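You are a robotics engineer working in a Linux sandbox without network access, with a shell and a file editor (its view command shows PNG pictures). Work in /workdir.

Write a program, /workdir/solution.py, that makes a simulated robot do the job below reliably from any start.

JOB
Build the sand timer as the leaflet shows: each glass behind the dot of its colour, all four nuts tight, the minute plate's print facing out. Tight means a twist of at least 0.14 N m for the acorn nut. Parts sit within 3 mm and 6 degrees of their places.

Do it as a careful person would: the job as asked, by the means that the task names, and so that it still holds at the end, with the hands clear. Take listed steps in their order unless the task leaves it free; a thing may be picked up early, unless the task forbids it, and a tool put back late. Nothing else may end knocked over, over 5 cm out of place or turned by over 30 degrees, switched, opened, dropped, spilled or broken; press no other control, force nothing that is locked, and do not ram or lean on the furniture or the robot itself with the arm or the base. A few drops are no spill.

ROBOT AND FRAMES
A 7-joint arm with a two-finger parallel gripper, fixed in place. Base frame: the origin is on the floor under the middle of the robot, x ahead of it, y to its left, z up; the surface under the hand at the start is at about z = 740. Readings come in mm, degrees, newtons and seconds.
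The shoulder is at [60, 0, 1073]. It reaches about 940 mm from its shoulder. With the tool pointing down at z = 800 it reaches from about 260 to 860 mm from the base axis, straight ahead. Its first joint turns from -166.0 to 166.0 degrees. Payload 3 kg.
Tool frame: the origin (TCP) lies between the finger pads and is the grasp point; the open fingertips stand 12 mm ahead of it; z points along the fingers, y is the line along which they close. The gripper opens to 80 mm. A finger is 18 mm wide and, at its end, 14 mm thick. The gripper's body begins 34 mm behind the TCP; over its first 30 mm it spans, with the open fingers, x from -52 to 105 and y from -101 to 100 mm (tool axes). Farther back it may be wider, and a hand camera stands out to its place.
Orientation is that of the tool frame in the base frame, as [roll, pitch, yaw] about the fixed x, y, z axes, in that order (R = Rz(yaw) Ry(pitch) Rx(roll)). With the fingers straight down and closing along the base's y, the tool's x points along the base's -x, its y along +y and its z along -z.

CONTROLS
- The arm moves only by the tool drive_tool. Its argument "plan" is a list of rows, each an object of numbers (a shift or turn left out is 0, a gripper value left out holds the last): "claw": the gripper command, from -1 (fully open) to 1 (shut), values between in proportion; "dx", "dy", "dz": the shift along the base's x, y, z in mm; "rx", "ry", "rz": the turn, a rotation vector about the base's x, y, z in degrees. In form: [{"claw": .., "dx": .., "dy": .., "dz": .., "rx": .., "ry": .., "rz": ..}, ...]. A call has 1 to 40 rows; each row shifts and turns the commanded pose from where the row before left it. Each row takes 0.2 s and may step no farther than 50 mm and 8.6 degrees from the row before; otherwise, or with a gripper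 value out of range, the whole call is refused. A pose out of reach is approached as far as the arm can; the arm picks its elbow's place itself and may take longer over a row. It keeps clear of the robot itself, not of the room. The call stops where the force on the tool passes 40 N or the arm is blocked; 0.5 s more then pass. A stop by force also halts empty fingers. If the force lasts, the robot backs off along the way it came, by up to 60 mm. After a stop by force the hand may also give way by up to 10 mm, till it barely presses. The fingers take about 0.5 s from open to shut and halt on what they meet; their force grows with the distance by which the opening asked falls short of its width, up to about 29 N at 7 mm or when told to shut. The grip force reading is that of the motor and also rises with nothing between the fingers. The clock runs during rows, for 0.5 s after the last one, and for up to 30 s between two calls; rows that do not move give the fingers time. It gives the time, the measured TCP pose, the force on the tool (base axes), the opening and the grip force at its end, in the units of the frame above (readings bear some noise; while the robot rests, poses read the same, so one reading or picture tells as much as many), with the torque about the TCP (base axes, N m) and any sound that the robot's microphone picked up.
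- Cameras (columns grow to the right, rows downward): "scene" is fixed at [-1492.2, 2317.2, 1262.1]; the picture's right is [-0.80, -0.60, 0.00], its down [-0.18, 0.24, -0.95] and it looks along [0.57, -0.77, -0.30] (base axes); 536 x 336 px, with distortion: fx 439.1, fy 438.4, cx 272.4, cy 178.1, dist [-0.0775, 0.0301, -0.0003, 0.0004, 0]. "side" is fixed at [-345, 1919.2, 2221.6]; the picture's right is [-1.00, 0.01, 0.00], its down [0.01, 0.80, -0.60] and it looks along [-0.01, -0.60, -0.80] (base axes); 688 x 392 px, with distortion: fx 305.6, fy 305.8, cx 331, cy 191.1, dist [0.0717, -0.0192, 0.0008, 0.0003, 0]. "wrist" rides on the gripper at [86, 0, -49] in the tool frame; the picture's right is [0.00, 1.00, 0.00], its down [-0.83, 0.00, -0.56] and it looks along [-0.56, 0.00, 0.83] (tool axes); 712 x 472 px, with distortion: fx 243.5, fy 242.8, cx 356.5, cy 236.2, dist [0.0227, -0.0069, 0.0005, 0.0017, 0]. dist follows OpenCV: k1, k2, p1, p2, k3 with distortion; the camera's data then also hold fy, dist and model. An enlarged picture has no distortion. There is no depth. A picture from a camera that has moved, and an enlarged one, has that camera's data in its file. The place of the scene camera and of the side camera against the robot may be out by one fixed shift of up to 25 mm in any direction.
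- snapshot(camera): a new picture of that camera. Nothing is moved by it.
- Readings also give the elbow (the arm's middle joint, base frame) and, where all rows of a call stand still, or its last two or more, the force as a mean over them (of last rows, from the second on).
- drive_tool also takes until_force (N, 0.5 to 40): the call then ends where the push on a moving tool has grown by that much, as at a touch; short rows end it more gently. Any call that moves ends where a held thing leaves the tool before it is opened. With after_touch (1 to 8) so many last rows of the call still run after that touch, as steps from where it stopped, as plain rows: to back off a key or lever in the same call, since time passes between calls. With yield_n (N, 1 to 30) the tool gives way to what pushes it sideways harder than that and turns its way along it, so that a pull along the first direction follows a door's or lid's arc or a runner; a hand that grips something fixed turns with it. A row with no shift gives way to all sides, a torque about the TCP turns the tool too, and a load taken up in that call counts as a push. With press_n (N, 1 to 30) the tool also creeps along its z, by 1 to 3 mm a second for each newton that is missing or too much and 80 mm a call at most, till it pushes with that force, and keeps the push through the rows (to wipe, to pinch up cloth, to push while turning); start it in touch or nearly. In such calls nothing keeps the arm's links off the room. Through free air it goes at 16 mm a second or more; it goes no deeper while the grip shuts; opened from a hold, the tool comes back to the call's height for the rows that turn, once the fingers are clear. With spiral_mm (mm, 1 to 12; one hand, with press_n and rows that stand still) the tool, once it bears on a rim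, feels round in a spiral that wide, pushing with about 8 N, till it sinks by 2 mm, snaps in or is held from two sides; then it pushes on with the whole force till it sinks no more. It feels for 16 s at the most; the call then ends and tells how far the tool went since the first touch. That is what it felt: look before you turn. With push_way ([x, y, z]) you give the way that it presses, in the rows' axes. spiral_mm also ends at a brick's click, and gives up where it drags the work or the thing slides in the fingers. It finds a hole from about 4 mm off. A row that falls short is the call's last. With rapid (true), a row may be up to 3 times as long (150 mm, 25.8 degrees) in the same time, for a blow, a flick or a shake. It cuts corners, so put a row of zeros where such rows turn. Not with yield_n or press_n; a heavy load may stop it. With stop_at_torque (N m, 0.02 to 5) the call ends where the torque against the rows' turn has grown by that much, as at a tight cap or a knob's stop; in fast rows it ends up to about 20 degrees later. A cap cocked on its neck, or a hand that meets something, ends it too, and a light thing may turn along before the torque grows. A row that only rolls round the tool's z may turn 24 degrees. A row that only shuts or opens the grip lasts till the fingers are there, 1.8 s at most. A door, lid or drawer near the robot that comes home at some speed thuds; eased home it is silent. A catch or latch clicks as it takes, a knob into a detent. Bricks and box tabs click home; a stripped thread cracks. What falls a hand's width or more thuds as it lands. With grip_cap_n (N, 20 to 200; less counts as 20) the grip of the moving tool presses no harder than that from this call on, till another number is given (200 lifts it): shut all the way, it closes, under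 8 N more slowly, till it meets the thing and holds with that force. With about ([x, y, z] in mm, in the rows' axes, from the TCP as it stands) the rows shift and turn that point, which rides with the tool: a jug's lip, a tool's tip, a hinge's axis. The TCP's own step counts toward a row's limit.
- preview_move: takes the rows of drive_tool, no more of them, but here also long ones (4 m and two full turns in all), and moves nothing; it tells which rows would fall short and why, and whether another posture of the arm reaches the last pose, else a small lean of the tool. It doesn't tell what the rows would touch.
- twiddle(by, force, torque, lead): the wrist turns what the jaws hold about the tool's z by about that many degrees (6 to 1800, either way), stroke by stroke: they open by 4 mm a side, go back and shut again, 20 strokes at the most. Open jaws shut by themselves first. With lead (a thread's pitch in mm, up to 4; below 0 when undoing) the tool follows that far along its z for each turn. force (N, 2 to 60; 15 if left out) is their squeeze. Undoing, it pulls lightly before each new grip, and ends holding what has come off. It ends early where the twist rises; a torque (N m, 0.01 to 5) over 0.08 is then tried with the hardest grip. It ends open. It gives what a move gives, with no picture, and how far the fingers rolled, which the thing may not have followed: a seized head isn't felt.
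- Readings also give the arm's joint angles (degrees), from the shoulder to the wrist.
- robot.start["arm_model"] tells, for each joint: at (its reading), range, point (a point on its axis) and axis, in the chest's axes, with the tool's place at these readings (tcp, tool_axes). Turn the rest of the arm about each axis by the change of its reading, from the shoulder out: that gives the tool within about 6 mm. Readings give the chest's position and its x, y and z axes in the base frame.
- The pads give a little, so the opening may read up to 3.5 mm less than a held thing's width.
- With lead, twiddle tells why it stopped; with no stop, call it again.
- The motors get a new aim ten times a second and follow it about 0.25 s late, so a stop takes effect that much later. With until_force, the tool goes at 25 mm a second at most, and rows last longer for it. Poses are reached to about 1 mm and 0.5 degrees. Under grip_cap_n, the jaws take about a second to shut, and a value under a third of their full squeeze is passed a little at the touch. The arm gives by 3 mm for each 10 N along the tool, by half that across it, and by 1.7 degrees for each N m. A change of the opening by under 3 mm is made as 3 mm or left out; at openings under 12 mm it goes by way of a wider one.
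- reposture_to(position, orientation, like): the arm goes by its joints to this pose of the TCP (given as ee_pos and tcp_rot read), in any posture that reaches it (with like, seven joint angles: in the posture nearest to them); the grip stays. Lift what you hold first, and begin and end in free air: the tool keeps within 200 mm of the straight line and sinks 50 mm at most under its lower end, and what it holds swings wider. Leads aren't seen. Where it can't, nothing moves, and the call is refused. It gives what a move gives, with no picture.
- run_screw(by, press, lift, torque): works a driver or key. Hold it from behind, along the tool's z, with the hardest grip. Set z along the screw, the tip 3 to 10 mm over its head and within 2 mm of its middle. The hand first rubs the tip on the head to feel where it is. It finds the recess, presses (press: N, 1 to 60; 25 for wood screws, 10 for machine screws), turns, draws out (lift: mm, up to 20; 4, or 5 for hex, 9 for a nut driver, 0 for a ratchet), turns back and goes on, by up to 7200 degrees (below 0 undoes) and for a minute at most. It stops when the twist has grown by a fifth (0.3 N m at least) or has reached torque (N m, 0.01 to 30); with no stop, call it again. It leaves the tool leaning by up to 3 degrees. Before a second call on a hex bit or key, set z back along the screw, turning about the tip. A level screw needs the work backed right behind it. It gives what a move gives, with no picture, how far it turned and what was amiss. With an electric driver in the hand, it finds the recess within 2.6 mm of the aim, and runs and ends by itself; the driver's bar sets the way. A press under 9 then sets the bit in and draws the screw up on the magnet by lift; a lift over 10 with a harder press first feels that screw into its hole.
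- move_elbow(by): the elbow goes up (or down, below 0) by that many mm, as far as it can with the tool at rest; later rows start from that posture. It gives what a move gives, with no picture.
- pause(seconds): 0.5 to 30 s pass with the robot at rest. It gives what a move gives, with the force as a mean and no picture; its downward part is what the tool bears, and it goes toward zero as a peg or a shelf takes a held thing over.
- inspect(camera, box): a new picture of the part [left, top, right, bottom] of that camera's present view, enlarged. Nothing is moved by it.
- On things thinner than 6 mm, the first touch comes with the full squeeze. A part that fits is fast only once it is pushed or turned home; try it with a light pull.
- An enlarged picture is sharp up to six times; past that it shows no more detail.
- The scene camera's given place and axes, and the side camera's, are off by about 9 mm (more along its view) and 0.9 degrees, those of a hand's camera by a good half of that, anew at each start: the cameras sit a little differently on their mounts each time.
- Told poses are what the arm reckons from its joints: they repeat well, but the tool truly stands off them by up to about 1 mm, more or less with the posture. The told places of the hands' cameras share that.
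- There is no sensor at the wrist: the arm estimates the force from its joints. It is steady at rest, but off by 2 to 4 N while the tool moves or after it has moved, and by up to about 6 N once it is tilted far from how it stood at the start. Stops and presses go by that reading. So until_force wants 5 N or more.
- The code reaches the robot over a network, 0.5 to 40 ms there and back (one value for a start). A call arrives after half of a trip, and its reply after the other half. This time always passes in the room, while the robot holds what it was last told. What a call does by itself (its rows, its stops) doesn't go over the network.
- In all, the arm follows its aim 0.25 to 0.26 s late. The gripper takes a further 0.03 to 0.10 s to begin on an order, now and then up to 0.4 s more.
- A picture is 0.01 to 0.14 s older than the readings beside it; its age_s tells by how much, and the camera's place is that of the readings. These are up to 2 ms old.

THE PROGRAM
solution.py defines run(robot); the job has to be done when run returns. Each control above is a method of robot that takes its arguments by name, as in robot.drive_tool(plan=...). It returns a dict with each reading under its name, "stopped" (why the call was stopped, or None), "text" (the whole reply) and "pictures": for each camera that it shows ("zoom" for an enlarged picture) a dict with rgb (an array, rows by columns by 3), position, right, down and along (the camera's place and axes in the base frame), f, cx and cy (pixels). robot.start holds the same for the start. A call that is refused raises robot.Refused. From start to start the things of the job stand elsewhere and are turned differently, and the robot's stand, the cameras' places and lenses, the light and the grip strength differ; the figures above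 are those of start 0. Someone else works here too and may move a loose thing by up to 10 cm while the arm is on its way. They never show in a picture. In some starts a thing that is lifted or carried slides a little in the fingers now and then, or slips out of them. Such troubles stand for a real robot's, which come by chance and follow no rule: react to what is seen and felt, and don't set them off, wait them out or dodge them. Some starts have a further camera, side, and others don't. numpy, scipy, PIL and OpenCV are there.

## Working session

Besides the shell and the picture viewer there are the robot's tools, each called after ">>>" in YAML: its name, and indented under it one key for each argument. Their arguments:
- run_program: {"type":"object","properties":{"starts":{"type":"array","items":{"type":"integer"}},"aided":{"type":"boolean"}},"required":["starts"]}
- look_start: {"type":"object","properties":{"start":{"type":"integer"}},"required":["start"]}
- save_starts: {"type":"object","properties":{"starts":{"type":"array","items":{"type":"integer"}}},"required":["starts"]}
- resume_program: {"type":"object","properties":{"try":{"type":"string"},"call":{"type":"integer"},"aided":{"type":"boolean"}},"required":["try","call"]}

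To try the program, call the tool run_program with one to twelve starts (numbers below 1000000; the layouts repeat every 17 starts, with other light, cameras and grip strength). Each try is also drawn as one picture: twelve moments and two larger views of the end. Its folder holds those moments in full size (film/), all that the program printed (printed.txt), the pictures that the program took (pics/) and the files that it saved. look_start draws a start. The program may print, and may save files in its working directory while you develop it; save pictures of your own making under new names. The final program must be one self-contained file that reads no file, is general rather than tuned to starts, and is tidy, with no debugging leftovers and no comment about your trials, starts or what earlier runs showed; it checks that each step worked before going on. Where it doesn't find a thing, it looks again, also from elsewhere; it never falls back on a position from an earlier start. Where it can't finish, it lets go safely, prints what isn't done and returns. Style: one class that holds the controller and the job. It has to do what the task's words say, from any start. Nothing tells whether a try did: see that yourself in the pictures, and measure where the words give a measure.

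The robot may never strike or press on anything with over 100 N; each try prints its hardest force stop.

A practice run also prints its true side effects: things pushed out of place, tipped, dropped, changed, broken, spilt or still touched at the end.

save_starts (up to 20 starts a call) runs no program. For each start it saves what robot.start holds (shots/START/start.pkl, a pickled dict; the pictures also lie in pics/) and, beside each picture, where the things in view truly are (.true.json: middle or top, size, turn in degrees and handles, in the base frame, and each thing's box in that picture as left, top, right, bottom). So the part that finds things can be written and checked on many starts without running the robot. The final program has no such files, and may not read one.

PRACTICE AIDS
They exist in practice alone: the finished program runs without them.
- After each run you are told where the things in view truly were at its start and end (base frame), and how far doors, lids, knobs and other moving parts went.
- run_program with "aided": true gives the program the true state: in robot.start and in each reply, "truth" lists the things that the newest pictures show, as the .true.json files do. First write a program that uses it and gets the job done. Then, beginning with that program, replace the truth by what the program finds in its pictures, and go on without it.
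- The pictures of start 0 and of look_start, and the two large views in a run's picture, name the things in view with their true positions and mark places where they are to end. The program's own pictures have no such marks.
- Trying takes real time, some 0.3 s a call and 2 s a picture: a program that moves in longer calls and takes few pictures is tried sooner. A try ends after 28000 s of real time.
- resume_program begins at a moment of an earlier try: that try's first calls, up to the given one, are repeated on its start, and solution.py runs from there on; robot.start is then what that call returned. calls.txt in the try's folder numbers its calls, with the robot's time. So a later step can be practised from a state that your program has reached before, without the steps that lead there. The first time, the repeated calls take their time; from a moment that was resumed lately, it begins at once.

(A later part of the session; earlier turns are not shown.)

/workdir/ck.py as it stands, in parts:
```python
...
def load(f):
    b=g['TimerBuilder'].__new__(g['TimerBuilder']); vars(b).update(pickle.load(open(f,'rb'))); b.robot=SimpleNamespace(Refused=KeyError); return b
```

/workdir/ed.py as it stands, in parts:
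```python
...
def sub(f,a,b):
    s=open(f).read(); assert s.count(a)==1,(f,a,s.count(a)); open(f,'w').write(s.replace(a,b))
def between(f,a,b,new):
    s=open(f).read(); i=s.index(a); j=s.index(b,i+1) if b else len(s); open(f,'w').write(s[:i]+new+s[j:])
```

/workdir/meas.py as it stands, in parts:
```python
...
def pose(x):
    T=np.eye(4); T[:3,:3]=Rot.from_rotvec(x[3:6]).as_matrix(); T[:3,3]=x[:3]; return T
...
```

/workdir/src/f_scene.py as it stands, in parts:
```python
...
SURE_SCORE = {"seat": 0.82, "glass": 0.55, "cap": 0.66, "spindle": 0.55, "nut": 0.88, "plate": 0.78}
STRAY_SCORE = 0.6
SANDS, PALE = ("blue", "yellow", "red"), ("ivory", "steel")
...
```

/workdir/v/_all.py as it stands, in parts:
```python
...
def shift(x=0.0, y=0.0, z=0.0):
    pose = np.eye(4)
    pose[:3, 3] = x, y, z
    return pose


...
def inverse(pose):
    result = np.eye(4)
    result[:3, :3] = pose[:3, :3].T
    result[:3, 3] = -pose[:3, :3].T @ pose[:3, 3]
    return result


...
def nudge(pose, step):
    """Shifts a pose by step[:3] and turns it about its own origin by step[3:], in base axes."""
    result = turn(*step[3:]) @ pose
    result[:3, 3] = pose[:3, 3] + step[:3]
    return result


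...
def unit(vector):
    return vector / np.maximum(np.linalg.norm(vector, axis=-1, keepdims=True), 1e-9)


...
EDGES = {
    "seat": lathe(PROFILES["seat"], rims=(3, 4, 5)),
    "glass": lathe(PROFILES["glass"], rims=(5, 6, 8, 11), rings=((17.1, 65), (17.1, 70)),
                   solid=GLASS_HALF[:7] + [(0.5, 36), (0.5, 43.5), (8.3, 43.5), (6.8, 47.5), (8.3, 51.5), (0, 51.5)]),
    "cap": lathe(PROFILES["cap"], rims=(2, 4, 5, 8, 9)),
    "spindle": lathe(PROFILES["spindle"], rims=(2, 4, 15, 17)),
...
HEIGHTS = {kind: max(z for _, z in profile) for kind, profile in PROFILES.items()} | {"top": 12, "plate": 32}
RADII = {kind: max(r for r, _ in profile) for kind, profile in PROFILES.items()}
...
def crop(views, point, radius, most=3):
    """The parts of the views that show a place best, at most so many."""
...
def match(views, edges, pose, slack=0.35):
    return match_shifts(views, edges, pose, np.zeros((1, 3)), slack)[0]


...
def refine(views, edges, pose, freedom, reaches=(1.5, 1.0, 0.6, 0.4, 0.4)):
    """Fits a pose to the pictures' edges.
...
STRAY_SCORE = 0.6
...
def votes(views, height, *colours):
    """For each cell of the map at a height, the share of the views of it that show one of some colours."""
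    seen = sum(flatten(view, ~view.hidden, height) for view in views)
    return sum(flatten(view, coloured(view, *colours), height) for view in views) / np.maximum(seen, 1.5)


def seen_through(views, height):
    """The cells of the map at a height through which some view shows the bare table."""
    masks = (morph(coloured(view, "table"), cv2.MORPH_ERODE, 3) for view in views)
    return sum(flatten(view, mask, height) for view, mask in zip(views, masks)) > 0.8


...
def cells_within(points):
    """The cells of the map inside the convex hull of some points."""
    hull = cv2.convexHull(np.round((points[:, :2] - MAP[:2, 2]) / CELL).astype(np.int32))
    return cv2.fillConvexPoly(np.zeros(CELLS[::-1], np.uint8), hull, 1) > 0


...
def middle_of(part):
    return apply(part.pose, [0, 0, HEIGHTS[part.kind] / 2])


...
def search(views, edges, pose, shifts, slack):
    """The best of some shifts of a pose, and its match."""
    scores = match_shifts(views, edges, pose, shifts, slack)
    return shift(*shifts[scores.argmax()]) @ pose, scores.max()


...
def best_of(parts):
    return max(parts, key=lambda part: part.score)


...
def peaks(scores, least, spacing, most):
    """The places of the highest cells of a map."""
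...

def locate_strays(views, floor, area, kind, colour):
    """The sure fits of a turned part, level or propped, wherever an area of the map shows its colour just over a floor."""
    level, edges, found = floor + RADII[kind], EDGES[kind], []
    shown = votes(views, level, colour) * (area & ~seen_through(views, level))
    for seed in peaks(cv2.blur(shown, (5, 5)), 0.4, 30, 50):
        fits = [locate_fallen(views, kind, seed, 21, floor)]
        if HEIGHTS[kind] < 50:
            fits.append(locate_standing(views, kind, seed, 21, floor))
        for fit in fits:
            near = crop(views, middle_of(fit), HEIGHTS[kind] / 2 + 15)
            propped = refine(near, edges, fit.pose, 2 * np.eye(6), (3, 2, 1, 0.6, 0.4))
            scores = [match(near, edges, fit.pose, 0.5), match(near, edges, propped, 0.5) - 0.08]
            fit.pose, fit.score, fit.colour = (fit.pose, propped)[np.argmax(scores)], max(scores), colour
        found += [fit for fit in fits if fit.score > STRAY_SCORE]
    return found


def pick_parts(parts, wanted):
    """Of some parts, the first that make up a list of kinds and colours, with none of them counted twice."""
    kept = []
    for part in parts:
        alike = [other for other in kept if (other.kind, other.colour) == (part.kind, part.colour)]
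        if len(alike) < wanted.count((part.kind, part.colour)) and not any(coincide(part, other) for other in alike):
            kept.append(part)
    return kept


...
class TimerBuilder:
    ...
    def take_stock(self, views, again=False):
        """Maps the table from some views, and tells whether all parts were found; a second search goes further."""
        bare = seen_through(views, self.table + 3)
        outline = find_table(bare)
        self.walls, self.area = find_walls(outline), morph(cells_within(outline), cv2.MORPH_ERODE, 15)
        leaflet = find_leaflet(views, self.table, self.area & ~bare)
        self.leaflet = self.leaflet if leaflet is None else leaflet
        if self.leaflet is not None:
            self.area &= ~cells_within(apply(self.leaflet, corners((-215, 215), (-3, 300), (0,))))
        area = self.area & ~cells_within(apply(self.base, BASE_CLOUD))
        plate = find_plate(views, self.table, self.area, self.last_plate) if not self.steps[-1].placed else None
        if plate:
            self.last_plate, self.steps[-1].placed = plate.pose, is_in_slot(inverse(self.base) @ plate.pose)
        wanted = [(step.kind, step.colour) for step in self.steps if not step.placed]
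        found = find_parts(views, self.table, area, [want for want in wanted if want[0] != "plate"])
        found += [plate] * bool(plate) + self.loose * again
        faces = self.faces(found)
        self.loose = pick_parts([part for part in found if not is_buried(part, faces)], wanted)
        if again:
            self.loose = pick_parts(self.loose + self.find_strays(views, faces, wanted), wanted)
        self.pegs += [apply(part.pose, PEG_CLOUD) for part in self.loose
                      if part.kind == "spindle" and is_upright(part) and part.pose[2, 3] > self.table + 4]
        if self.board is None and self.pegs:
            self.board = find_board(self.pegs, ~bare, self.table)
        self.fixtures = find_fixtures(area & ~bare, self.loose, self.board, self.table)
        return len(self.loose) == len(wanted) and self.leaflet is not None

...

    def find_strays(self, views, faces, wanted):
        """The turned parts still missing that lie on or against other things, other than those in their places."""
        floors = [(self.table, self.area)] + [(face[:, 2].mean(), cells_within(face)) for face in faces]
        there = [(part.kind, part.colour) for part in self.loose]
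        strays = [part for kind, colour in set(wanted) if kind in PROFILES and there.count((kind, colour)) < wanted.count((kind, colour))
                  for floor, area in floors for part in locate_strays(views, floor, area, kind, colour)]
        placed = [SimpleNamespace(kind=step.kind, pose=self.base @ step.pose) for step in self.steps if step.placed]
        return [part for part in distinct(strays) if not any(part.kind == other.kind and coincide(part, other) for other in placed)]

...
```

```bash
cd /workdir; sed -n 400,801p src/i_job.py; cat t56.py; cat devwrap.py
```

```text
        if not is_upright(part):
            for groups, gap in [(grasps(part), gap)] + snatches(part):
                options += [(groups, gap, poses) for poses in lying_rests(self.arm, scene, part.kind)]
        plans = (transfer(self.arm, scene, part, groups, gap, lambda hold: poses) for groups, gap, poses in options)
        return next(filter(None, plans), None)

    def wanted(self):
        return sorted(filter(self.steps_for, self.loose), key=lambda part: np.linalg.norm(part.pose[:2, 3]))

    def plan_next(self, without=()):
        """A way to take a part that is due: for its place on the base, or else for a spot from where it can go there."""
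        plans = [self.plan_fitting(part, without) for part in self.wanted() if is_upright(part) or part.kind == "plate"]
        if any(plans):
            return max(filter(None, plans), key=lambda plan: plan.merit)
        for part in self.wanted():
            trials = [SimpleNamespace(**{**vars(part), "pose": shift(*spot)})
                      for spot in free_spots(self.arm, self.scene([part, *without]), 45)[:1]]
            if part.kind == "plate" or trials and self.plan_fitting(trials[0], [part, *without]):
                plan = self.plan_moving(part, without)
                if plan:
                    return plan
        return None

    def plan_clearing(self):
        """A way to take a loose part that blocks the next step."""
        places = [self.base[:3, 3]] + [part.pose[:3, 3] for part in self.wanted()]
        others = [part for part in self.loose if part.kind != "plate" and not self.steps_for(part)]
        others.sort(key=lambda part: np.linalg.norm(places - part.pose[:3, 3], axis=1).min())
        if others and self.plan_next(others):
            needed = list(others)
            for part in reversed(others):
                fewer = [other for other in needed if other is not part]
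                needed = fewer if self.plan_next(fewer) else needed
            return next(filter(None, map(self.plan_moving, needed)), None)
        return None

    def plan_dragging(self):
        """A way to drag the plate clear, if it has fallen and more is amiss than a place to lay it on the timer."""
        for plate in self.wanted():
            if plate.kind == "plate" and not is_level(plate.pose):
                scene = self.scene([plate])
                pinching = route(self.arm, scene, edge_pinches(plate), HEIGHTS["plate"] + 16, FINGER[0])
                if not pinching or self.plate_rests(plate, plate.pose, scene):
                    return dragging(self.arm, scene, plate)
        return None

    def plan_pushing(self, seen):
        """A way to push the plate, as it is seen to sit in the slot, from the end that stands out or else from either."""
        ways = [self.push_way(end, seen.out) for end in ([seen.end] if seen.end else [-1, 1])]
        return max(filter(None, ways), key=lambda way: way.merit, default=None)

    def plan_shifting(self, planner):
        """The least shift of the timer over the table after which a planner finds a roomy way."""
        start, scene, best = self.base, self.scene(timer=False), (-np.inf, None)
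        body = [corners((-105, 105), (-70, 46), (0, 160))]
        least = min(10, room(scene, start[None], body)[0] - 1)
        for distance in (30, 48, 70, 100, 140):
            if best[0] > -16 - 0.1 * distance:
                break
            for a in range(0, 360, 30):
                goal = shift(*apply(turn(z=a), [distance, 0, 0])) @ start
                if room(scene, np.array(between(start, goal, 12)), body).min() > least:
                    self.base = goal
                    plan = self.carrying_way(start) and planner()
                    self.base = start
                    if plan and plan.merit - 0.1 * distance > best[0]:
                        best = plan.merit - 0.1 * distance, goal
        return best[1]

    def carrying_way(self, other):
        """The way to a grip on the top's waist that the arm can keep while the timer shifts to another pose."""
        grips = np.array([pose for group in grasps(SimpleNamespace(kind="top", pose=shift(z=TOP_SEAT)))[:3] for pose in group])
        grips = grips[postures(self.arm, other @ grips)[1]]
        return route(self.arm, self.scene(), self.base @ grips, opening("top"), FINGER[0])

    # -------- handling

    def take(self, way):
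        """Picks a loose part up, looking at it twice on the way down."""
        part = way.part
        grasp = inverse(part.pose) @ way.pose
        if part.kind == "top":
            # Once held, the top hides the base.
            self.visit_top(self.carrying_way(self.base))
        self.enter(way, way.gap)
        if not self.sight(part, 12):
            return
        aside = sidestep(part.kind, part.pose, inverse(grasp))
        if aside.any():
            self.move(shift(*aside) @ self.aim, shift(*aside) @ part.pose @ grasp)
        else:
            self.move(shift(z=22) @ part.pose @ grasp)
            if not self.sight(part, 4):
                return
            self.move(shift(z=14) @ part.pose @ grasp, step=10)
        grip = part.pose @ grasp
        if self.feel(grip, 3, 7) and np.linalg.norm(difference(self.tool, grip)[:3]) > 2.7:
            self.surveyed = False
            raise RuntimeError(f"the hand met something at the {part.kind}")
        if by_edges(part.kind, inverse(grasp)):
            self.feel(shift(z=-4) @ grip, 1)
        self.grip(0)
        width = width_of(part.kind, inverse(grasp))
        if not 0.5 * width < self.gap < (width + 1.5 if is_upright(part) else way.gap - 8):
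            self.grip(way.gap)
            self.move(shift(*aside) @ self.aim)
            self.surveyed = False
            raise RuntimeError(f"the fingers missed the {part.kind}")
        way.pose = self.aim
        part.hold, part.way, self.held = hold_of(part, self.tool), way, part
        self.loose = [other for other in self.loose if other is not part]
        self.move(shift(z=45 if part.kind == "spindle" else 20) @ self.aim, step=12)

    def release(self):
        part, self.held = self.held, None
        self.grip(max(WIDTHS[part.kind] + 10, self.gap + 8))
        aside = shift(*sidestep(part.kind, self.tool @ part.hold, part.hold)) @ self.aim
        self.move(aside, shift(z=30) @ aside, step=15)

    def drag(self, way):
        """Reaches in over the fallen plate, presses the shut fingertips on it and draws it out."""
        self.enter(way, 0)
        self.move(shift(z=8) @ way.pose, step=20)
        self.surveyed = False
        if not self.feel(shift(z=8) @ way.press, 4, 8) and self.feel(shift(z=-8) @ way.press, 2):
            self.move(shift(z=-1.5) @ self.aim)
        self.move(shift(*(way.pose - self.aim)[:2, 3]) @ self.aim, step=6)

    def set_down(self):
        """Leaves the held part where it is easy to take anew, upright if the hold allows, or else where it was taken from."""
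        part, scene = self.held, self.scene()
        self.sight_held()
        if part.kind == "plate":
            rests = [self.plate_rests(part, self.tool @ part.hold, scene)] if by_edges(part.kind, part.hold) else []
        else:
            rests = standing_rests(self.arm, scene, part.kind) + lying_rests(self.arm, scene, part.kind)
        ways = (route_to(self.arm, scene, part.kind, part.hold, poses) for poses in rests)
        way = next(filter(None, ways), part.way)
        self.carry(way, shift(z=25) @ way.pose)
        if not self.feel(shift(z=5) @ way.pose, 4):
            self.feel(shift(z=-4) @ way.pose)
        if self.tool[2, 3] > way.pose[2, 3] + 9 and way is not part.way:
            self.fixtures = np.vstack([self.fixtures, apply(self.tool @ part.hold, CLOUDS[part.kind])])
            raise RuntimeError(f"the {part.kind} met something over its spot")
        part.pose = come_to_rest(part.kind, self.tool @ part.hold)
        self.release()
        self.loose.append(part)
        self.surveyed &= way is not part.way

    def install(self, way):
        """Brings the held part into its place, and lets go only once it has gone in."""
        part = self.held
        goal = inverse(self.base) @ way.pose @ part.hold
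        step = min(self.steps_for(part), key=lambda step: np.linalg.norm(step.pose[:3, 3] - goal[:3, 3]))
        self.carry(way, way.lifted)
        if part.kind != "top":
            self.sight_base(12)
        self.sight_held()
        for x, y in TRIAL_OFFSETS:
            self.move(shift(z=step.entry + 10) @ self.placing(goal))
            if part.kind == "nut":
                self.sight_rod(step)
            elif part.kind != "top":
                self.sight_base(3)
            self.sight_held()
            target = self.placing(goal @ shift(x, y))
            if (self.lower_plate if part.kind == "plate" else self.lower)(step, target):
                break
            self.move(shift(z=target[2, 3] + step.entry + 10 - self.aim[2, 3]) @ self.aim, step=10)
        else:
            self.surveyed = False
            raise RuntimeError(f"the {part.kind} does not go in")
        step.placed, step.way = True, way
        if part.kind == "nut":
            self.held = None
            self.screw(step)
        else:
            self.release()
        if part.kind != "plate":
            self.confirm(step)

    def placing(self, goal):
        """The tool's pose that puts the held part at a pose on the base, provided that the hand has room there."""
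        target = self.base @ goal @ inverse(self.held.hold)
        if not np.isfinite(comfort(self.arm, self.scene(), [target], self.gap)[0]) or not self.goals(self.held, self.held.hold):
            raise RuntimeError(f"the {self.held.kind} can no longer go in this way")
        return target

    def hover(self, target, height, lead):
        """Brings a point of the held part truly over where it is to be with the tool at a target, and returns the aim."""
        self.move(shift(z=height + 1) @ target, step=4)
        lag = (apply(self.aim @ self.held.hold, lead) - apply(self.tool @ self.held.hold, lead))[:2]
        self.move(shift(*lag, height) @ target)
        return shift(*lag) @ target

    def lower(self, step, target):
        """Lowers the held part by touch, and tells whether it has come to rest as deep as it should."""
        target = self.hover(target, step.entry + 3, [0, 0, 0])
        if step.kind == "spindle" and not self.feel(shift(z=step.entry - 8) @ target):
            self.feel(shift(z=8) @ target, 5, 8)
        self.sink(target)
        for radius in (2, 2.7):
            if step.kind != "spindle" and self.tool[2, 3] > target[2, 3] + 2.5:
                # Stirred under a light push, a part that has caught on a rim slips off it.
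                middle = shift(z=self.tool[2, 3] - target[2, 3] - 1.5) @ target
                self.move(*(shift(*apply(turn(z=a), [radius, 0, 0])) @ middle for a in range(0, 361, 45)), middle, step=1.1)
                self.sink(target)
        # A spindle that binds far down its rod slides the rest of the way once it is let go.
        return -2.5 < self.tool[2, 3] - target[2, 3] < (60 if step.kind == "spindle" else 2.5)

    def sink(self, target):
        """Feels down to a target, and again after each touch for as long as that gains depth."""
        height = np.inf
        while target[2, 3] + 2.5 < self.tool[2, 3] < height - 1.5:
            height = self.tool[2, 3]
            self.feel(shift(z=-5) @ target)

    def lower_plate(self, step, target):
        """Weaves the plate's leading corner across the slot as it sinks, and tells whether it has gone in."""
        part, end = self.held, held_end(self.held.hold)
        corner = [-65 * end, 0, 0]
        target = self.hover(target, step.entry + 3, corner)
        rise = self.table + DECK - apply(target @ part.hold, corner)[2]
        self.move(*(shift(*side * self.base[:2, 1], rise + z) @ target for side, z in WEAVE), step=0.7)
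        # The slot holds the plate back when the hand turns.
        straight, before = self.aim, self.sight_edge()
        self.move(nudge(straight, [0, 0, 0, 0, 0, -3 * end]))
        caught = self.sight_edge() < before - 1.3
        self.move(straight)
        if not caught:
            # The deck has swung it up in the fingers.
            pads, pitch = shift(z=PAD), np.degrees(WEAVE[-1][1] / 124)
            part.hold = pads @ turn(*-end * pitch * part.hold[:3, 1]) @ inverse(pads) @ part.hold
        return caught

    def screw(self, step):
        """Turns the nut between the fingers down till the twist has twice risen to what is asked."""
        stops = 0
        for by in (360, 1800, 1080, 720, 720):
            self.command(self.robot.twiddle, None, by=by, force=15, torque=NUT_TORQUE, lead=NUT_PITCH)
            reason = self.reading["stopped"] or ""
            stops = stops + 1 if "torque asked" in reason or "too hard" in reason else 0
            offset = self.sight_fitted(step) if self.gap > WIDTHS["nut"] else None
            if stops == 2 or offset is None:
                break
            self.base = shift(*offset[:2]) @ self.base
            self.move(self.nut_grip(step, offset[2]), step=3)
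        step.tight = stops == 2
        self.grip(opening("nut"))
        self.move(shift(z=35) @ self.aim, step=15)

    def nut_grip(self, step, rise):
        """The tool's pose, turned as it is, round a nut that stands so high over its place."""
        return shift(*apply(self.base @ step.pose, [0, 0, max(rise, 0)])) @ pinch(TIPS["nut"], heading(self.aim[:3, 0]), 0)

    def confirm(self, step):
        """Counts a step as done if its part is seen in place and tight, and as yet to begin if the part is not there."""
        self.sight_base(12)
        offset = self.sight_fitted(step)
        step.placed = offset is not None and np.linalg.norm(offset[:2 if step.kind == "nut" else 3]) < 3
        if not step.placed:
            self.surveyed = False
            raise RuntimeError(f"the {step.kind} is not seen in its place")
        step.rise = offset[2]
        step.done = step.kind != "nut" or step.tight and step.rise < 1.5

    def finish(self, step):
        """Goes back to a part that is on the base, to check it and bring it fully home."""
        if step.kind == "plate":
            self.push_plate(step)
            return
        self.enter(step.way, opening(step.kind))
        self.confirm(step)
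        if not step.done:
            grip = self.nut_grip(step, step.rise)
            self.move(shift(z=20) @ grip)
            self.feel(grip, 3, 7)
            self.screw(step)
            self.confirm(step)

    def push_plate(self, step):
        """Unless the plate is seen home and upright, slides it along the slot with a finger and draws it upright."""
        seen = self.sight_plate()
        if seen.score < 0.5:
            step.placed = self.surveyed = False
            raise RuntimeError("the plate is not seen in its slot")
        step.done = seen.end == 0 and abs(seen.sway) < 1.5
        if step.done:
            return
        way = self.plan_pushing(seen)
        if not way:
            self.make_room(lambda: self.plan_pushing(seen))
            return
        self.enter(way, 80)
        self.move(shift(z=30) @ way.pose)
        if self.feel(way.pose, 3, 7):
            raise RuntimeError("the hand met something beside the plate")
        self.feel(shift(*-way.end * (seen.out + 11) * self.base[:2, 0]) @ way.pose, 2, 6)
        if not seen.end:
            self.move(shift(*-seen.sway * self.base[:2, 1]) @ self.aim, step=1)
        self.move(shift(*way.end * 12 * self.base[:2, 0]) @ self.aim, step=4)

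    def visit_top(self, way):
        """Brings the open hand over the top's place on the timer, and sights the base from there."""
        if not way:
            raise RuntimeError("there is no room over the timer")
        self.enter(way, opening("top"))
        self.sight_base(12)

    def make_room(self, planner):
        """Shifts the timer, once its top is on, to where a planner finds a way to go on."""
        kind = self.due()[0].kind
        goal = self.plan_shifting(planner) if kind in ("nut", "plate") else None
        if goal is None:
            self.surveyed = False
            raise RuntimeError(f"there is no way to fit a {kind}")
        self.shift_timer(goal)

    def shift_timer(self, goal):
        """Takes the timer by its top's waist and moves it, barely lifted, to another pose on the table."""
        way = self.carrying_way(goal)
        grasp = inverse(self.base) @ way.pose
        self.visit_top(way)
        self.move(shift(z=16) @ self.base @ grasp)
        self.feel(self.base @ grasp, 3, 7)
        self.grip(0)
        try:
            if abs(self.gap - WIDTHS["top"]) > 3:
                raise RuntimeError("the fingers missed the timer's top")
            self.move(shift(z=5) @ self.aim, shift(z=5) @ goal @ grasp, goal @ grasp, step=6)
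        finally:
            self.base = shift(*(self.tool @ inverse(grasp))[:2, 3] - self.base[:2, 3]) @ self.base
            self.grip(opening("top"))
        self.move(shift(z=45) @ self.aim)
        self.sight_base(12)

    # -------- the job

    def advance(self):
        """Does the one thing that brings the job on from its present state."""
        if not self.held:
            self.leave()
        unfinished = [step for step in self.steps if step.placed and not step.done]
        if self.held:
            goals = self.goals(self.held, self.held.hold) if self.surveyed else []
            way = route_to(self.arm, self.scene(), self.held.kind, self.held.hold, goals)
            if way:
                self.install(way)
            else:
                self.set_down()
        elif not self.surveyed:
            self.survey()
        elif unfinished:
            self.finish(unfinished[0])
        elif not self.wanted():
            self.surveyed = False
            raise RuntimeError(f"no {self.due()[0].kind} was found")
        else:
            self.start_step()

    def start_step(self):
        """Takes a part that is due, or else makes room for that."""
        if way := self.plan_next() or self.plan_clearing():
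            self.take(way)
        elif way := self.plan_dragging():
            self.drag(way)
        else:
            self.make_room(lambda: self.plan_next() or self.plan_dragging())

    def withdraw(self):
        """Sets down whatever is still held, and takes the hand clear."""
        self.leave()
        if self.held:
            self.set_down()
            self.leave()

    def attempt(self, action):
        """Does something, and tells whether it went without trouble."""
        try:
            action()
        except (RuntimeError, self.robot.Refused) as trouble:
            print(f"Trouble: {trouble}")
            return False
        return True

    def run(self):
        moves = troubles = 0
        while self.due() and moves < 24 and troubles < 7:
            done = sum(step.done for step in self.steps)
            troubles += not self.attempt(self.advance)
            moves += 1
            if sum(step.done for step in self.steps) > done:
                moves = troubles = 0
        for _ in range(3):
            if self.attempt(self.withdraw):
                break
        left = [step.kind for step in self.steps if not step.done]
        print(f"Not done: {', '.join(left)}." if left else "The sand timer is built.")


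def run(robot):
    TimerBuilder(robot).run()
from ck import *
views,st=pickle.load(open('v/s220.pkl','rb'))
b=TimerBuilder.__new__(TimerBuilder); vars(b).update(st); b.board=None; b.robot=SimpleNamespace(Refused=KeyError)
print(b.take_stock(views[:6]), b.board[:3,3],heading(b.board[:3,0]))
g['STRAY_SCORE']=0.0
real=g['locate_strays']
def spy(views,floor,area,kind,colour):
    t=time.process_time(); r=real(views,floor,area,kind,colour); print(floor,kind,len(r),'%.1f s'%(time.process_time()-t))
    for p in sorted(r,key=lambda p:-p.score)[:5]: print('    %.2f'%p.score,middle_of(p),p.pose[:3,2].round(2).tolist())
    return [p for p in r if p.score>.6]
g['locate_strays']=spy
print(b.take_stock(views,again=True))
for p in b.loose: print(p.kind,middle_of(p),'%.2f'%p.score)
t=time.process_time(); w=b.plan_next(); print(w and (w.pose[:3,3],w.gap,w.merit,w.pose[:3,2]),time.process_time()-t)


# ================= development wrapper =================
import pickle, time, traceback, os, sys
np.set_printoptions(legacy='1.25', suppress=True, precision=1, linewidth=200)
LOG = open('log.txt', 'w')
class Proxy:
    def __init__(s, robot, n):
        s._r = robot; s.n = n; s.start = robot.start; s.Refused = robot.Refused; s.t = robot.start['time']; s.truth = robot.start.get('truth')
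    def __getattr__(s, name):
        f = getattr(s._r, name)
        def g(**kw):
            try: r = f(**kw)
            except s.Refused as e:
                log('REFUSED', name, str(e)[:200]); raise
            s.n += 1; s.t = r.get('time', s.t); s.truth = r.get('truth', s.truth)
            if name != 'inspect' and (r.get('stopped') or name == 'twiddle' or 'sound' in r['text']):
                log('  ', name, 'pos', r['ee_pos'], 'F', r['ft_force'], 'gap', r['finger_gap'], (r['stopped'] or '')[:70], [x[:90] for x in r['text'].split('\n') if 'sound' in x or 'roll' in x])
            return r
        return g
PX = None
def log(*a):
    print('%4d %6.1f' % (PX.n, PX.t), *a, file=LOG, flush=True)
def draw(view, items, name):
    s = 500 / view.rgb.shape[1]
    im = cv2.resize(view.rgb[..., ::-1].copy(), None, fx=s, fy=s, interpolation=cv2.INTER_AREA)
    for edges, pose, col in items:
        for p in outline(view, edges, pose)[1]:
            cv2.circle(im, tuple(np.round(((p + .5) * s - .5) * 16).astype(int)), 8, col, -1, cv2.LINE_AA, 4)
    cv2.imwrite('o%04d_%s.jpg' % (PX.n, name), im, [cv2.IMWRITE_JPEG_QUALITY, 88])
def tiltof(T): return np.degrees(np.arcsin(np.clip([T[2, 0], T[2, 1]], -1, 1)))
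def near_truth(kind, P):
    key = {'base': 'base', 'top': 'top'}.get(kind, kind)
    c = [t for t in (PX.truth or []) if key in t['name'] and 'centre' in t]
    if not c: return ''
    t = min(c, key=lambda t: np.linalg.norm(np.array(t['centre']) - P))
    return 'TRUE-est %s yaw %s tilt %s' % (np.array(t['centre']) - P, t.get('yaw'), t.get('tilt'))
class Dev(TimerBuilder):
    def look(s, *a, **k):
        s._v = v = super().look(*a, **k)
        if OPT.get('save'): pickle.dump(dict(view=v, tool=s.tool, gap=s.gap, base=s.base, held=s.held, steps=s.steps), open('v%04d.pkl' % PX.n, 'wb'))
        return v
    def fit_base(s, views, guess, reach):
        pose, score = super().fit_base(views, guess, reach)
        log('  base', 'score %.2f' % score, 'd', difference(guess, pose)[[0, 1, 2, 5]], near_truth('base', apply(pose, [0, -12, 68.5])))
        if views: draw(views[0], [(timer_edges([x for x in s.steps if x.placed]), pose, (0, 255, 255))], 'base')
        return pose, score
    def sight_rod(s, step):
        b0 = s.base; super().sight_rod(step); rod = s.base @ shift(*step.pose[:2, 3])
        log('  rod %.2f' % match([s._v], tip_edges, rod, .2), 'd', (s.base - b0)[:3, 3], near_truth('base', apply(s.base, [0, -12, 68.5])))
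        draw(s._v, [(tip_edges, rod, (255, 0, 0))], 'rod')
    def sight(s, part, reach):
        p0 = part.pose
        try: return super().sight(part, reach)
        finally:
            log('  sight', part.kind, 'match %.2f' % match([s._v], edges_of(part.kind, part.pose), part.pose, 0.5), 'd', difference(p0, part.pose), near_truth(part.kind, middle_of(part)))
            draw(s._v, [(edges_of(part.kind, part.pose), part.pose, (0, 255, 255))], 'sight_' + part.kind)
    def sight_held(s):
        h0 = s.held.hold; super().sight_held(); e = fallen_plate_edges if by_edges(s.held.kind, h0) else EDGES[s.held.kind]
        free = refine([s._v], e, s.tool @ s.held.hold, np.c_[s.tool[:3, :3].T, np.zeros((3, 3))])
        log('  held', s.held.kind, 'match %.2f -> %.2f' % (match([s._v], e, s.tool @ h0, 0.5), match([s._v], e, s.tool @ s.held.hold, 0.5)), 'd', difference(h0, s.held.hold),
            'free %.2f' % match([s._v], e, free, 0.5), difference(s.held.hold, inverse(s.tool) @ free)[:3], near_truth(s.held.kind, apply(s.tool @ s.held.hold, [0, 0, HEIGHTS[s.held.kind] / 2])))
        draw(s._v, [(e, s.tool @ s.held.hold, (0, 255, 255))], 'held_' + s.held.kind)
    def sight_fitted(s, step):
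        r = super().sight_fitted(step); e = EDGES[step.kind]; place = s.base @ step.pose
        pose = place if r is None else shift(*r) @ place
        log('  check %.2f' % match([s._v], e, pose, 0.5), r); draw(s._v, [(e, pose, (0, 255, 255))], 'fitted_' + step.kind); return r
    def sight_plate(s):
        r = super().sight_plate(); log('  check plate %.2f' % r.score, r.end, r.out, 'sway %.1f' % r.sway, near_truth('plate', apply(s.base, [0, SLOT_Y, 30])))
        draw(s._v, [(plate_edges, s.base @ (plate_in_slot(r.end, r.out) if r.end else shift(0, SLOT_Y, 14)), (0, 255, 255))], 'slot'); return r
    def sight_edge(s):
        r = super().sight_edge(); log('  edge %.2f' % r, [t['foot_top_z'] for t in PX.truth or [] if 'plate' in t['name']]); cv2.imwrite('o%04d_edge.jpg' % PX.n, s._v.rgb[..., ::-1]); return r
    def push_plate(s, step):
        log('PUSH'); super().push_plate(step)
    def move(s, *a, **k):
        super().move(*a, **k)
        if k.get('step', 45) <= 4: log('  pre-err', difference(s.tool, s.aim), 'F', s.reading['ft_force'])
    def carry(s, way, goal):
        g = globals(); real = g['low_path']; t = time.process_time(); t0 = PX.t
        def spy(*a):
            p = real(*a); log('  path', None if p is None else np.round(lowest(a[1], np.array(p), [a[-1]])).astype(int).tolist(), 'cpu %.1f' % (time.process_time() - t)); return p
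        g['low_path'] = spy
        try: super().carry(way, goal)
        finally: g['low_path'] = real
        log('  carried in %.1f' % (PX.t - t0), 'joints off', np.array(s.reading['joint angles']) - postures(s.arm, [goal])[0][0], 'err', difference(s.tool, goal))
    def grip(s, gap):
        super().grip(gap); log('  grip', gap, '->', s.gap, s.reading['grasp_force'])
    def feel(s, goal, *a, **k):
        r = super().feel(goal, *a, **k); log('  feel', r, 'short by', difference(s.tool, goal)[:3], difference(s.tool, goal)[3:], 'F', s.reading['ft_force']); return r
    def take(s, way):
        log('TAKE', way.part.kind, way.part.colour, middle_of(way.part), 'upright' if is_upright(way.part) else 'LYING', 'tilt', tiltof(way.pose), 'merit %.0f' % way.merit)
        super().take(way)
    def install(s, way):
        log('INSTALL', s.held.kind, 'at', (inverse(s.base) @ way.pose @ s.held.hold)[:3, 3], 'tilt', tiltof(way.pose), 'merit %.0f' % way.merit); super().install(way)
    def set_down(s):
        log('SET DOWN', s.held.kind); super().set_down(); log('  at', middle_of(s.loose[-1]), is_upright(s.loose[-1]))
    def drag(s, way):
        log('DRAG', way.press[:3, 3], 'by', (way.pose - way.press)[:2, 3], 'tilt', tiltof(way.pose)); super().drag(way); log('  dragged F', s.reading['ft_force'])
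    def shift_timer(s, goal):
        log('SHIFT TIMER', (goal - s.base)[:2, 3]); super().shift_timer(goal)
    def screw(s, *a):
        if OPT.get('noscrew'): s.grip(32); return s.move(shift(z=30) @ s.aim)
        return super().screw(*a)
    def take_stock(s, views, **a):
        r = super().take_stock(views, **a)
        log('STOCK', r, 'base', s.base[:3, 3], '%.1f' % heading(s.base[:3, 0]), 'corr', difference(np.eye(4), s.correction), 'leaflet', s.leaflet is not None)
        for p in s.loose: log('     ', p.kind, p.colour, middle_of(p), '%.2f' % p.score, '' if is_upright(p) else 'LYING')
        return r
    def advance(s):
        pickle.dump({k: v for k, v in vars(s).items() if k not in ('robot', '_v', 'reading') and not callable(v)}, open('ck%04d.pkl' % PX.n, 'wb'))
        if OPT.get('until') and s.due()[0].kind == OPT['until']: raise SystemExit
        t = time.process_time()
        try: super().advance()
        except (RuntimeError, s.robot.Refused) as e:
            log('TROUBLE', e); s._tr = getattr(s, '_tr', 0) + 1
            if s._tr >= OPT.get('troubles', 99): print('Trouble:', e); raise SystemExit
            raise
        finally: log('-- cpu %.1f' % (time.process_time() - t))
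def run(robot):
    global PX
    ck = OPT.get('resume')
    PX = Proxy(robot, int(ck[-8:-4]) if ck else 0)
    if ck:
        b = Dev.__new__(Dev); vars(b).update(pickle.load(open(ck, 'rb'))); b.robot = PX; b._tr = 0
        b.reading = robot.start
        if 'ee_pos' in robot.start: b.read(robot.start)
    else: b = Dev(PX)
    t0 = time.time()
    try:
        if 'experiment' in globals(): experiment(b)
        else: b.run()
    except SystemExit: pass
    except Exception: print(traceback.format_exc()[-900:]); log(traceback.format_exc())
    print('done %d/%d sim %.0f real %.0f cpu %.0f' % (sum(x.done for x in b.steps), len(b.steps), PX.t, time.time() - t0, time.process_time()))
```

```bash
cd /workdir; cat ck.py rs.py ed.py; cat exp20.py; cat > t57.py <<'E'
from ck import *
views,st=pickle.load(open('v/s220.pkl','rb'))
P=np.array([606,-213,753.])
near=crop(views,P,75,8)
ims=[]
for v in near:
    print(v.rgb.shape, v.focal/np.linalg.norm(P-v.pose[:3,3]))
    ims.append(cv2.resize(v.rgb[...,::-1],(400,400)))
while len(ims)<8: ims.append(np.zeros((400,400,3),np.uint8))
cv2.imwrite('v/m.png',np.vstack([np.hstack(ims[:4]),np.hstack(ims[4:8])]))
E
python t57.py
```

```text
from dev import *
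import sys,time
g=load_src(); globals().update(g)
np.set_printoptions(legacy='1.25',suppress=True,precision=1,linewidth=200)
def load(f):
    b=g['TimerBuilder'].__new__(g['TimerBuilder']); vars(b).update(pickle.load(open(f,'rb'))); b.robot=SimpleNamespace(Refused=KeyError); return b
from ck import *
import glob,json,os,re
import functools
@functools.cache
def numbering(run):
    calls=[int(l.split()[0]) for l in open(run+'/calls.txt') if l.strip().endswith('inspect')]
    return dict(zip(calls,sorted(int(f.split('/')[-1].split('_')[0]) for f in glob.glob(run+'/pics/*zoom.json'))))
def pic(run,n):
    n=numbering(run)[n]
    p=json.load(open(f'{run}/pics/{n:03d}_zoom.json')); p['rgb']=cv2.imread(f'{run}/pics/{n:03d}_zoom.png')[...,::-1]; return p
def stocks(run):
    """call numbers at which a stock was taken, with the first calls of its tiled views"""
    calls=[l.split()[-1] for l in open(run+'/calls.txt') if l[0].isdigit()]
    s=''.join('i' if c=='inspect' else '.' for c in calls)
    tiles=[m.start()+1 for m in re.finditer('iiii',s)]
    out=[]; last=0
    for l in open(run+'/log.txt'):
        if ' STOCK ' in l:
            n=int(l.split()[0]); out.append((n,[t for t in tiles if start<t<=n])) 
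        elif ' grip 0 ' in l: start=int(l.split()[0])
    return out
def state(run,n):
    cks=sorted(glob.glob(run+'/ck*.pkl')); after=[c for c in cks if int(c[-8:-4])>=n]; before=[c for c in cks if int(c[-8:-4])<n]
    return load(before[-1]),load(after[0] if after else before[-1])
def views_of(run,firsts,b):
    out=[]
    for n in firsts:
        ps=[pic(run,n+i) for i in range(4)]; rgb,f,c=stitch(ps); T=camera_pose(ps[0])
        v=SimpleNamespace(rgb=np.nan_to_num(rgb).round().astype(np.uint8),hidden=np.isnan(rgb[...,0]),focal=f,centre=c,pose=T@b.correction,table=b.tint)
        hide_hand(v,T@inverse(b.mount),0,1); out.append(v)
    return out
F='/workdir/src/f_scene.py'; H='/workdir/src/h_plan.py'; I='/workdir/src/i_job.py'; C='/workdir/src/c_shapes.py'; D='/workdir/src/d_vision.py'; G='/workdir/src/g_arm.py'; W='/workdir/devwrap.py'
def sub(f,a,b):
    s=open(f).read(); assert s.count(a)==1,(f,a,s.count(a)); open(f,'w').write(s.replace(a,b))
def between(f,a,b,new):
    s=open(f).read(); i=s.index(a); j=s.index(b,i+1) if b else len(s); open(f,'w').write(s[:i]+new+s[j:])
def experiment(b):
    skip = [s for s in b.steps if s.kind in ('seat', 'glass', 'cap', 'nut')]
    for s in skip: s.done = True
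    real = type(b).scene
    def scene(without=(), timer=True):
        late = [s for s in skip if b.steps[13].placed]
        for s in late: s.placed = True
        try: return real(b, without, timer)
        finally:
            for s in late: s.placed = False
    b.scene = scene
    def tp():
        t = [t for t in PX.truth if 'plate' in t['name']]
        return t and {k: t[0].get(k) for k in ('centre', 'yaw', 'tilt')}
    rng = np.random.default_rng(int(abs(PX.start['ee_pos'][0]) * 10))
    left = dict(rows=None if OPT.get('resume') else int(rng.choice([2, 4, 5, 6, 7, 8, 9, 10, 12, 14, 17])))
    drive = b.drive
    def dropping(rows, goal, **o):
        if b.held and b.held.kind == 'plate' and left['rows'] is not None:
            if left['rows'] < len(rows) or o:
                k = min(left['rows'], len(rows) - 1); left['rows'] = None
                rows = [dict(r) for r in rows[:k + 1]]; rows[max(0, k - 1)]['claw'] = 0.3
                b.read(b.robot.drive_tool(plan=rows)); b.aim = b.tool; b.last_plate = b.tool @ b.held.hold
                log('DROP at', b.last_plate[:3, 3], 'base', b.base[:3, 3])
                b.robot.pause(seconds=1); b.read(b.robot.drive_tool(plan=[dict(dz=20)])); b.aim = b.tool
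                b.held, b.surveyed = None, False
                raise RuntimeError('the plate has slipped out of the fingers')
            left['rows'] -= len(rows)
        return drive(rows, goal, **o)
    b.drive = dropping
    stock = b.take_stock
    def take_stock(views, **a):
        r = stock(views, **a); log('  true plate', tp())
        for p in b.loose:
            if p.kind == 'plate': log('  plate axes', p.pose[:3, :3].T.round(2).tolist())
        return r
    b.take_stock = take_stock
    b.run()
(362, 436, 3) 1.1802719869376581
(314, 317, 3) 1.3621408427566832
(344, 351, 3) 1.3760586027652824
(290, 382, 3) 1.1306699681647252
(241, 305, 3) 0.9562323530654412
(289, 323, 3) 0.9483741626202908
(246, 228, 3) 1.020714393966908
(261, 231, 3) 1.0165904005059383
```

View /workdir/v/m.png

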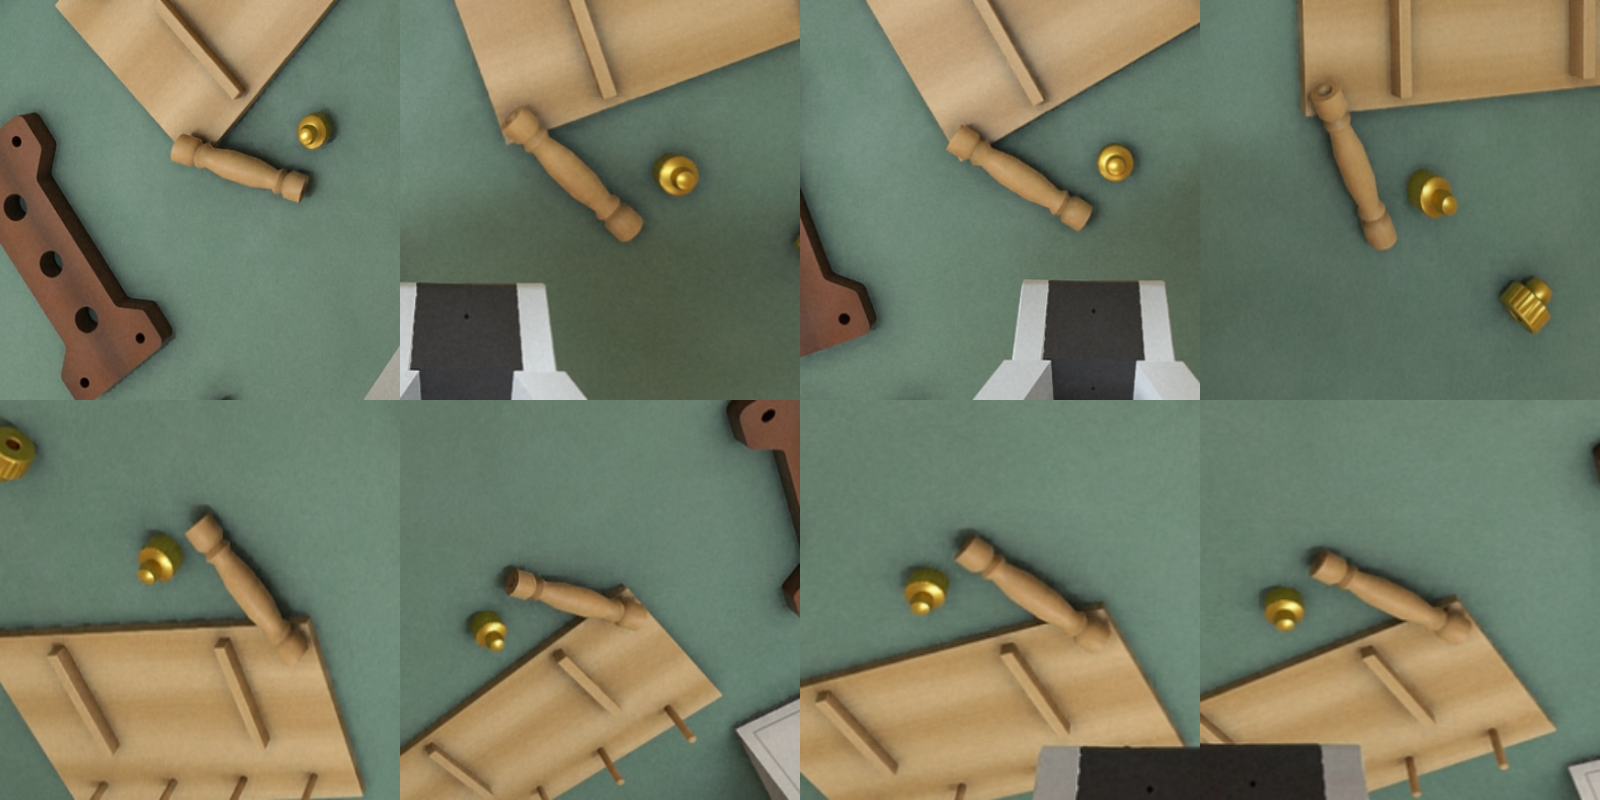

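```bash
cd /workdir; python - <<'E'
from ed import *
between(F,'def locate_strays','def pick_parts','''def locate_stray(views, kind, place, floor):
    """A turned part that lies on or against something near a place: outlined in one view, then raised and leant to suit all."""
    edges, middle = EDGES[kind], shift(z=HEIGHTS[kind] / 2)
    near = crop(views, np.r_[place[:2], floor + RADII[kind]], HEIGHTS[kind] * (0.8 if kind == "glass" else 0.5) + 35, 4)
    fits = [locate(near[:1], kind, place, 21, floor) for locate in (locate_fallen, locate_standing)[:2 if HEIGHTS[kind] < 50 else 1]]
    for fit in fits:
        if near and fit.score > 0.3:
            ray = middle_of(fit) - near[0].pose[:3, 3]
            shifts, hinge = np.outer(np.arange(-12, 21), ray / ray[2]), unit(np.cross(fit.pose[:3, 2], ray))
            leaning = (nudge(fit.pose @ middle, np.r_[0, 0, 0, a * hinge]) @ inverse(middle) for a in range(-24, 25, 4))
            pose = max((search(near, edges, pose, shifts, 1.5) for pose in leaning), key=lambda entry: entry[1])[0]
            fit.pose = refine(near, edges, pose, 2 * np.eye(6), (2, 1.5, 1, 0.6, 0.4))
        fit.score = match(near, edges, fit.pose, 0.5)
    return best_of(fits)


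def find_strays(views, floor, area, kind, colour):
    """The sure fits of a turned part, wherever an area of the map shows its colour just over a floor."""
    level = floor + RADII[kind] - 5
    shown = votes(views, level, colour) * (area & ~seen_through(views, level))
    fits = [locate_stray(views, kind, seed, floor) for seed in peaks(cv2.blur(shown, (3, 3)), 0.4, 27, 150)]
    return [SimpleNamespace(**{**vars(fit), "colour": colour}) for fit in fits if fit.score > STRAY_SCORE]


''')
sub(I,'''        floors = [(self.table, self.area)] + [(face[:, 2].mean(), cells_within(face)) for face in faces]
''','''        floors = [(self.table + 8, self.area)] + [(face[0, 2], cells_within(face)) for face in faces if face[0, 2] > self.table + 20]
''')
sub(I,'for part in locate_strays(views','for part in find_strays(views')
sub(I,'def find_strays(self','def gather_strays(self')
sub(I,'self.find_strays(','self.gather_strays(')
E
sed -i 's/locate_strays/find_strays/g' t56.py; time python t56.py
```

```text
False [ 769.5 -287.7  748. ] 97.08211851119997
747.9938125628386 spindle 94 77.4 s
    0.88 [ 604.8 -211.1  754.5] [0.83, 0.55, 0.1]
    0.88 [ 604.8 -211.1  754.5] [0.83, 0.55, 0.1]
    0.57 [774.2   3.8 752.4] [-0.07, 0.99, -0.13]
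    0.57 [775.1   6.5 748.3] [-0.08, 0.99, -0.09]
    0.51 [415.7  91.3 749.8] [-0.54, 0.84, -0.04]
761.9313382550537 spindle 7 5.5 s
    0.32 [439.6 154.9 758.1] [0.85, 0.52, 0.09]
    0.30 [462.  173.4 783.3] [0.06, 0.93, -0.37]
    0.30 [475.4 113.3 768.2] [-0.62, 0.79, 0.06]
    0.30 [433.5 150.4 779.2] [0.78, 0.57, 0.25]
    0.27 [420.7 210.4 778.3] [0.73, 0.67, -0.12]
True
top [647.4 -49.1 747.3] 0.96
nut [ 590.1 -269.5  754. ] 0.91
nut [505.5 -16.5 751.1] 0.86
nut [486.7 -79.8 751.1] 0.85
nut [ 535.9 -346.2  751.1] 0.83
plate [785.6   8.5 761. ] 0.94
spindle [ 604.8 -211.1  754.5] 0.88
(array([ 604.8, -211.1,  759.5]), 80, -5.617563105419535, array([ 0.,  0., -1.])) 0.916951355000009
real	1m47.223s
user	1m46.604s
sys	0m0.871s
```

```bash
cd /workdir; sed -i 's/^STRAY_SCORE = 0.6$/STRAY_SCORE = 0.66/' src/f_scene.py; ls runs | sed 's/_start.*//' | sort | uniq -c | tail -15; for r in 027 032 037 039; do echo == $r; grep -h "Trouble" runs/${r}_*/printed.txt | sort | uniq -c | sort -rn; done; for d in runs/039_*; do echo $d; grep -B3 "TROUBLE.*slipped" $d/log.txt | cut -c1-170; done
```

```text
      1 025
      1 026
     12 027
      8 028
      8 029
      6 030
      6 031
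     12 032
     12 033
     12 034
      1 035
      1 036
     12 037
      1 038
     12 039
== 027
     38 Trouble: the nut can no longer go in this way
      7 Trouble: the nut has slipped out of the fingers
      2 Trouble: the plate can no longer go in this way
      2 Trouble: the cap is not where it was
      1 Trouble: there is no way to fit a nut
      1 Trouble: the spindle has slipped out of the fingers
      1 Trouble: the seat is not where it was
      1 Trouble: the glass has slipped out of the fingers
== 032
      7 Trouble: no plate was found
      6 Trouble: there is no way to fit a cap
      5 Trouble: the nut has slipped out of the fingers
      3 Trouble: the spindle has slipped out of the fingers
      2 Trouble: the seat is not where it was
      2 Trouble: the cap is not where it was
      1 Trouble: there is no way to fit a nut
      1 Trouble: the top is not where it was
      1 Trouble: the spindle does not go in
      1 Trouble: the seat has slipped out of the fingers
      1 Trouble: the fingers missed the nut
== 037
      7 Trouble: there is no room to push the plate home
      7 Trouble: the nut has slipped out of the fingers
      2 Trouble: the seat is not where it was
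      2 Trouble: the nut is not where it was
      1 Trouble: there is no way to fit a nut
      1 Trouble: the spindle has slipped out of the fingers
      1 Trouble: the spindle does not go in
      1 Trouble: the cap is not where it was
      1 Trouble: the cap has slipped out of the fingers
      1 Trouble: a move was stopped: stopped in row 2: the force on the tool passed its limit at 40 N (the readings are from after the stop); the commanded pose is now the measured one
== 039
      6 Trouble: no spindle was found
      3 Trouble: the spindle has slipped out of the fingers
      3 Trouble: the nut has slipped out of the fingers
      2 Trouble: there is no way to fit a nut
      2 Trouble: the seat is not where it was
      1 Trouble: there is no way to fit a plate
      1 Trouble: the spindle is not where it was
      1 Trouble: the nut is not where it was
runs/039_start216
runs/039_start217
runs/039_start218
 311  388.1   feel False short by [ 0.3 -0.2 -0.7] [-0.1  0.1 -0.1] F [0.4, 1.0, 0.8]
 312  389.1   grip 0 -> 16.8 21.0
 313  390.3    drive_tool pos [732.2, -188.2, 886.6] F [-0.8, 0.9, -0.7] gap 0.0 stopped in row 5: the held thing left the tool; the commanded pose is  []
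 313  390.3 TROUBLE the spindle has slipped out of the fingers
--
 386  478.2 INSTALL spindle at [80. 28. 22.] tilt [-0.1  0. ] merit -2
 386  478.2   path [65, 65, 65, 65, 65, 65, 65, 65, 65, 65, 65, 65, 110, 155, 155, 155, 155, 155, 175, 175] cpu 0.3
 388  481.0    drive_tool pos [697.9, -122.8, 899.4] F [-0.3, 1.4, 0.6] gap 0.0 stopped in row 6: the held thing left the tool; the commanded pose is  []
 388  481.0 TROUBLE the spindle has slipped out of the fingers
--
 655 1225.1   held nut match 0.70 -> 0.92 d [ 0.2  0.6 -0.5  0.2 -0.2 -0.2] free 0.92 [ 0.1  0.  -0.1] 
 655 1225.1   path [50, 50, 50, 51, 51, 52, 52, 52, 52, 53, 53, 53, 52, 52, 52, 52, 51, 51, 50, 50, 50, 50, 50, 50, 50, 50, 50, 50, 50, 50, 25] cpu 0.1
 657 1228.5    drive_tool pos [441.1, -215.8, 811.7] F [-0.3, 1.2, 0.2] gap 0.0 stopped in row 7: the held thing left the tool; the commanded pose is  []
 657 1228.5 TROUBLE the nut has slipped out of the fingers
--
 705 1269.2   held nut match 0.94 -> 0.92 d [ 0.1  0.1 -0.1  0.  -0.1 -0. ] free 0.92 [ 0.  0. -0.] 
 705 1269.2   path [50, 50, 50, 50, 50, 50, 50, 50, 50, 50, 50, 50, 50, 50, 50, 50, 50, 50, 50, 50, 50, 50, 50, 50, 50, 50, 50, 50, 25] cpu 0.1
 707 1276.8    drive_tool pos [292.1, 330.5, 806.5] F [1.0, 1.4, -1.1] gap 0.0 stopped in row 27: the held thing left the tool; the commanded pose is []
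 707 1276.8 TROUBLE the nut has slipped out of the fingers
runs/039_start219
runs/039_start220
 384  493.0 INSTALL spindle at [-80. -28.  22.] tilt [-9.9  0. ] merit -2
 384  493.0   path [65, 65, 65, 65, 65, 65, 65, 65, 65, 65, 65, 65, 65, 65, 65, 65, 65, 65, 65, 140, 155, 155, 155, 155, 155, 155, 155, 155, 175, 175] cpu 0.3
 386  496.7    drive_tool pos [658.7, -197.9, 900.8] F [0.5, 1.1, -0.9] gap 0.0 stopped in row 9: the held thing left the tool; the commanded pose is  []
 386  496.7 TROUBLE the spindle has slipped out of the fingers
runs/039_start221
runs/039_start223
runs/039_start224
runs/039_start226
 610 1296.7 INSTALL nut at [-80.  -28.  135.7] tilt [0.2 0. ] merit -2
 610 1296.7   path [50, 50, 50, 50, 50, 50, 50, 50, 50, 50, 65, 80, 95, 95, 95, 155, 155, 155, 181, 181] cpu 0.2
 611 1297.7    drive_tool pos [514.5, 505.8, 804.8] F [0.2, 2.0, -1.4] gap 0.0 stopped in row 2: the held thing left the tool; the commanded pose is  []
 611 1297.7 TROUBLE the nut has slipped out of the fingers
runs/039_start227
runs/039_start228
runs/039_start232
```

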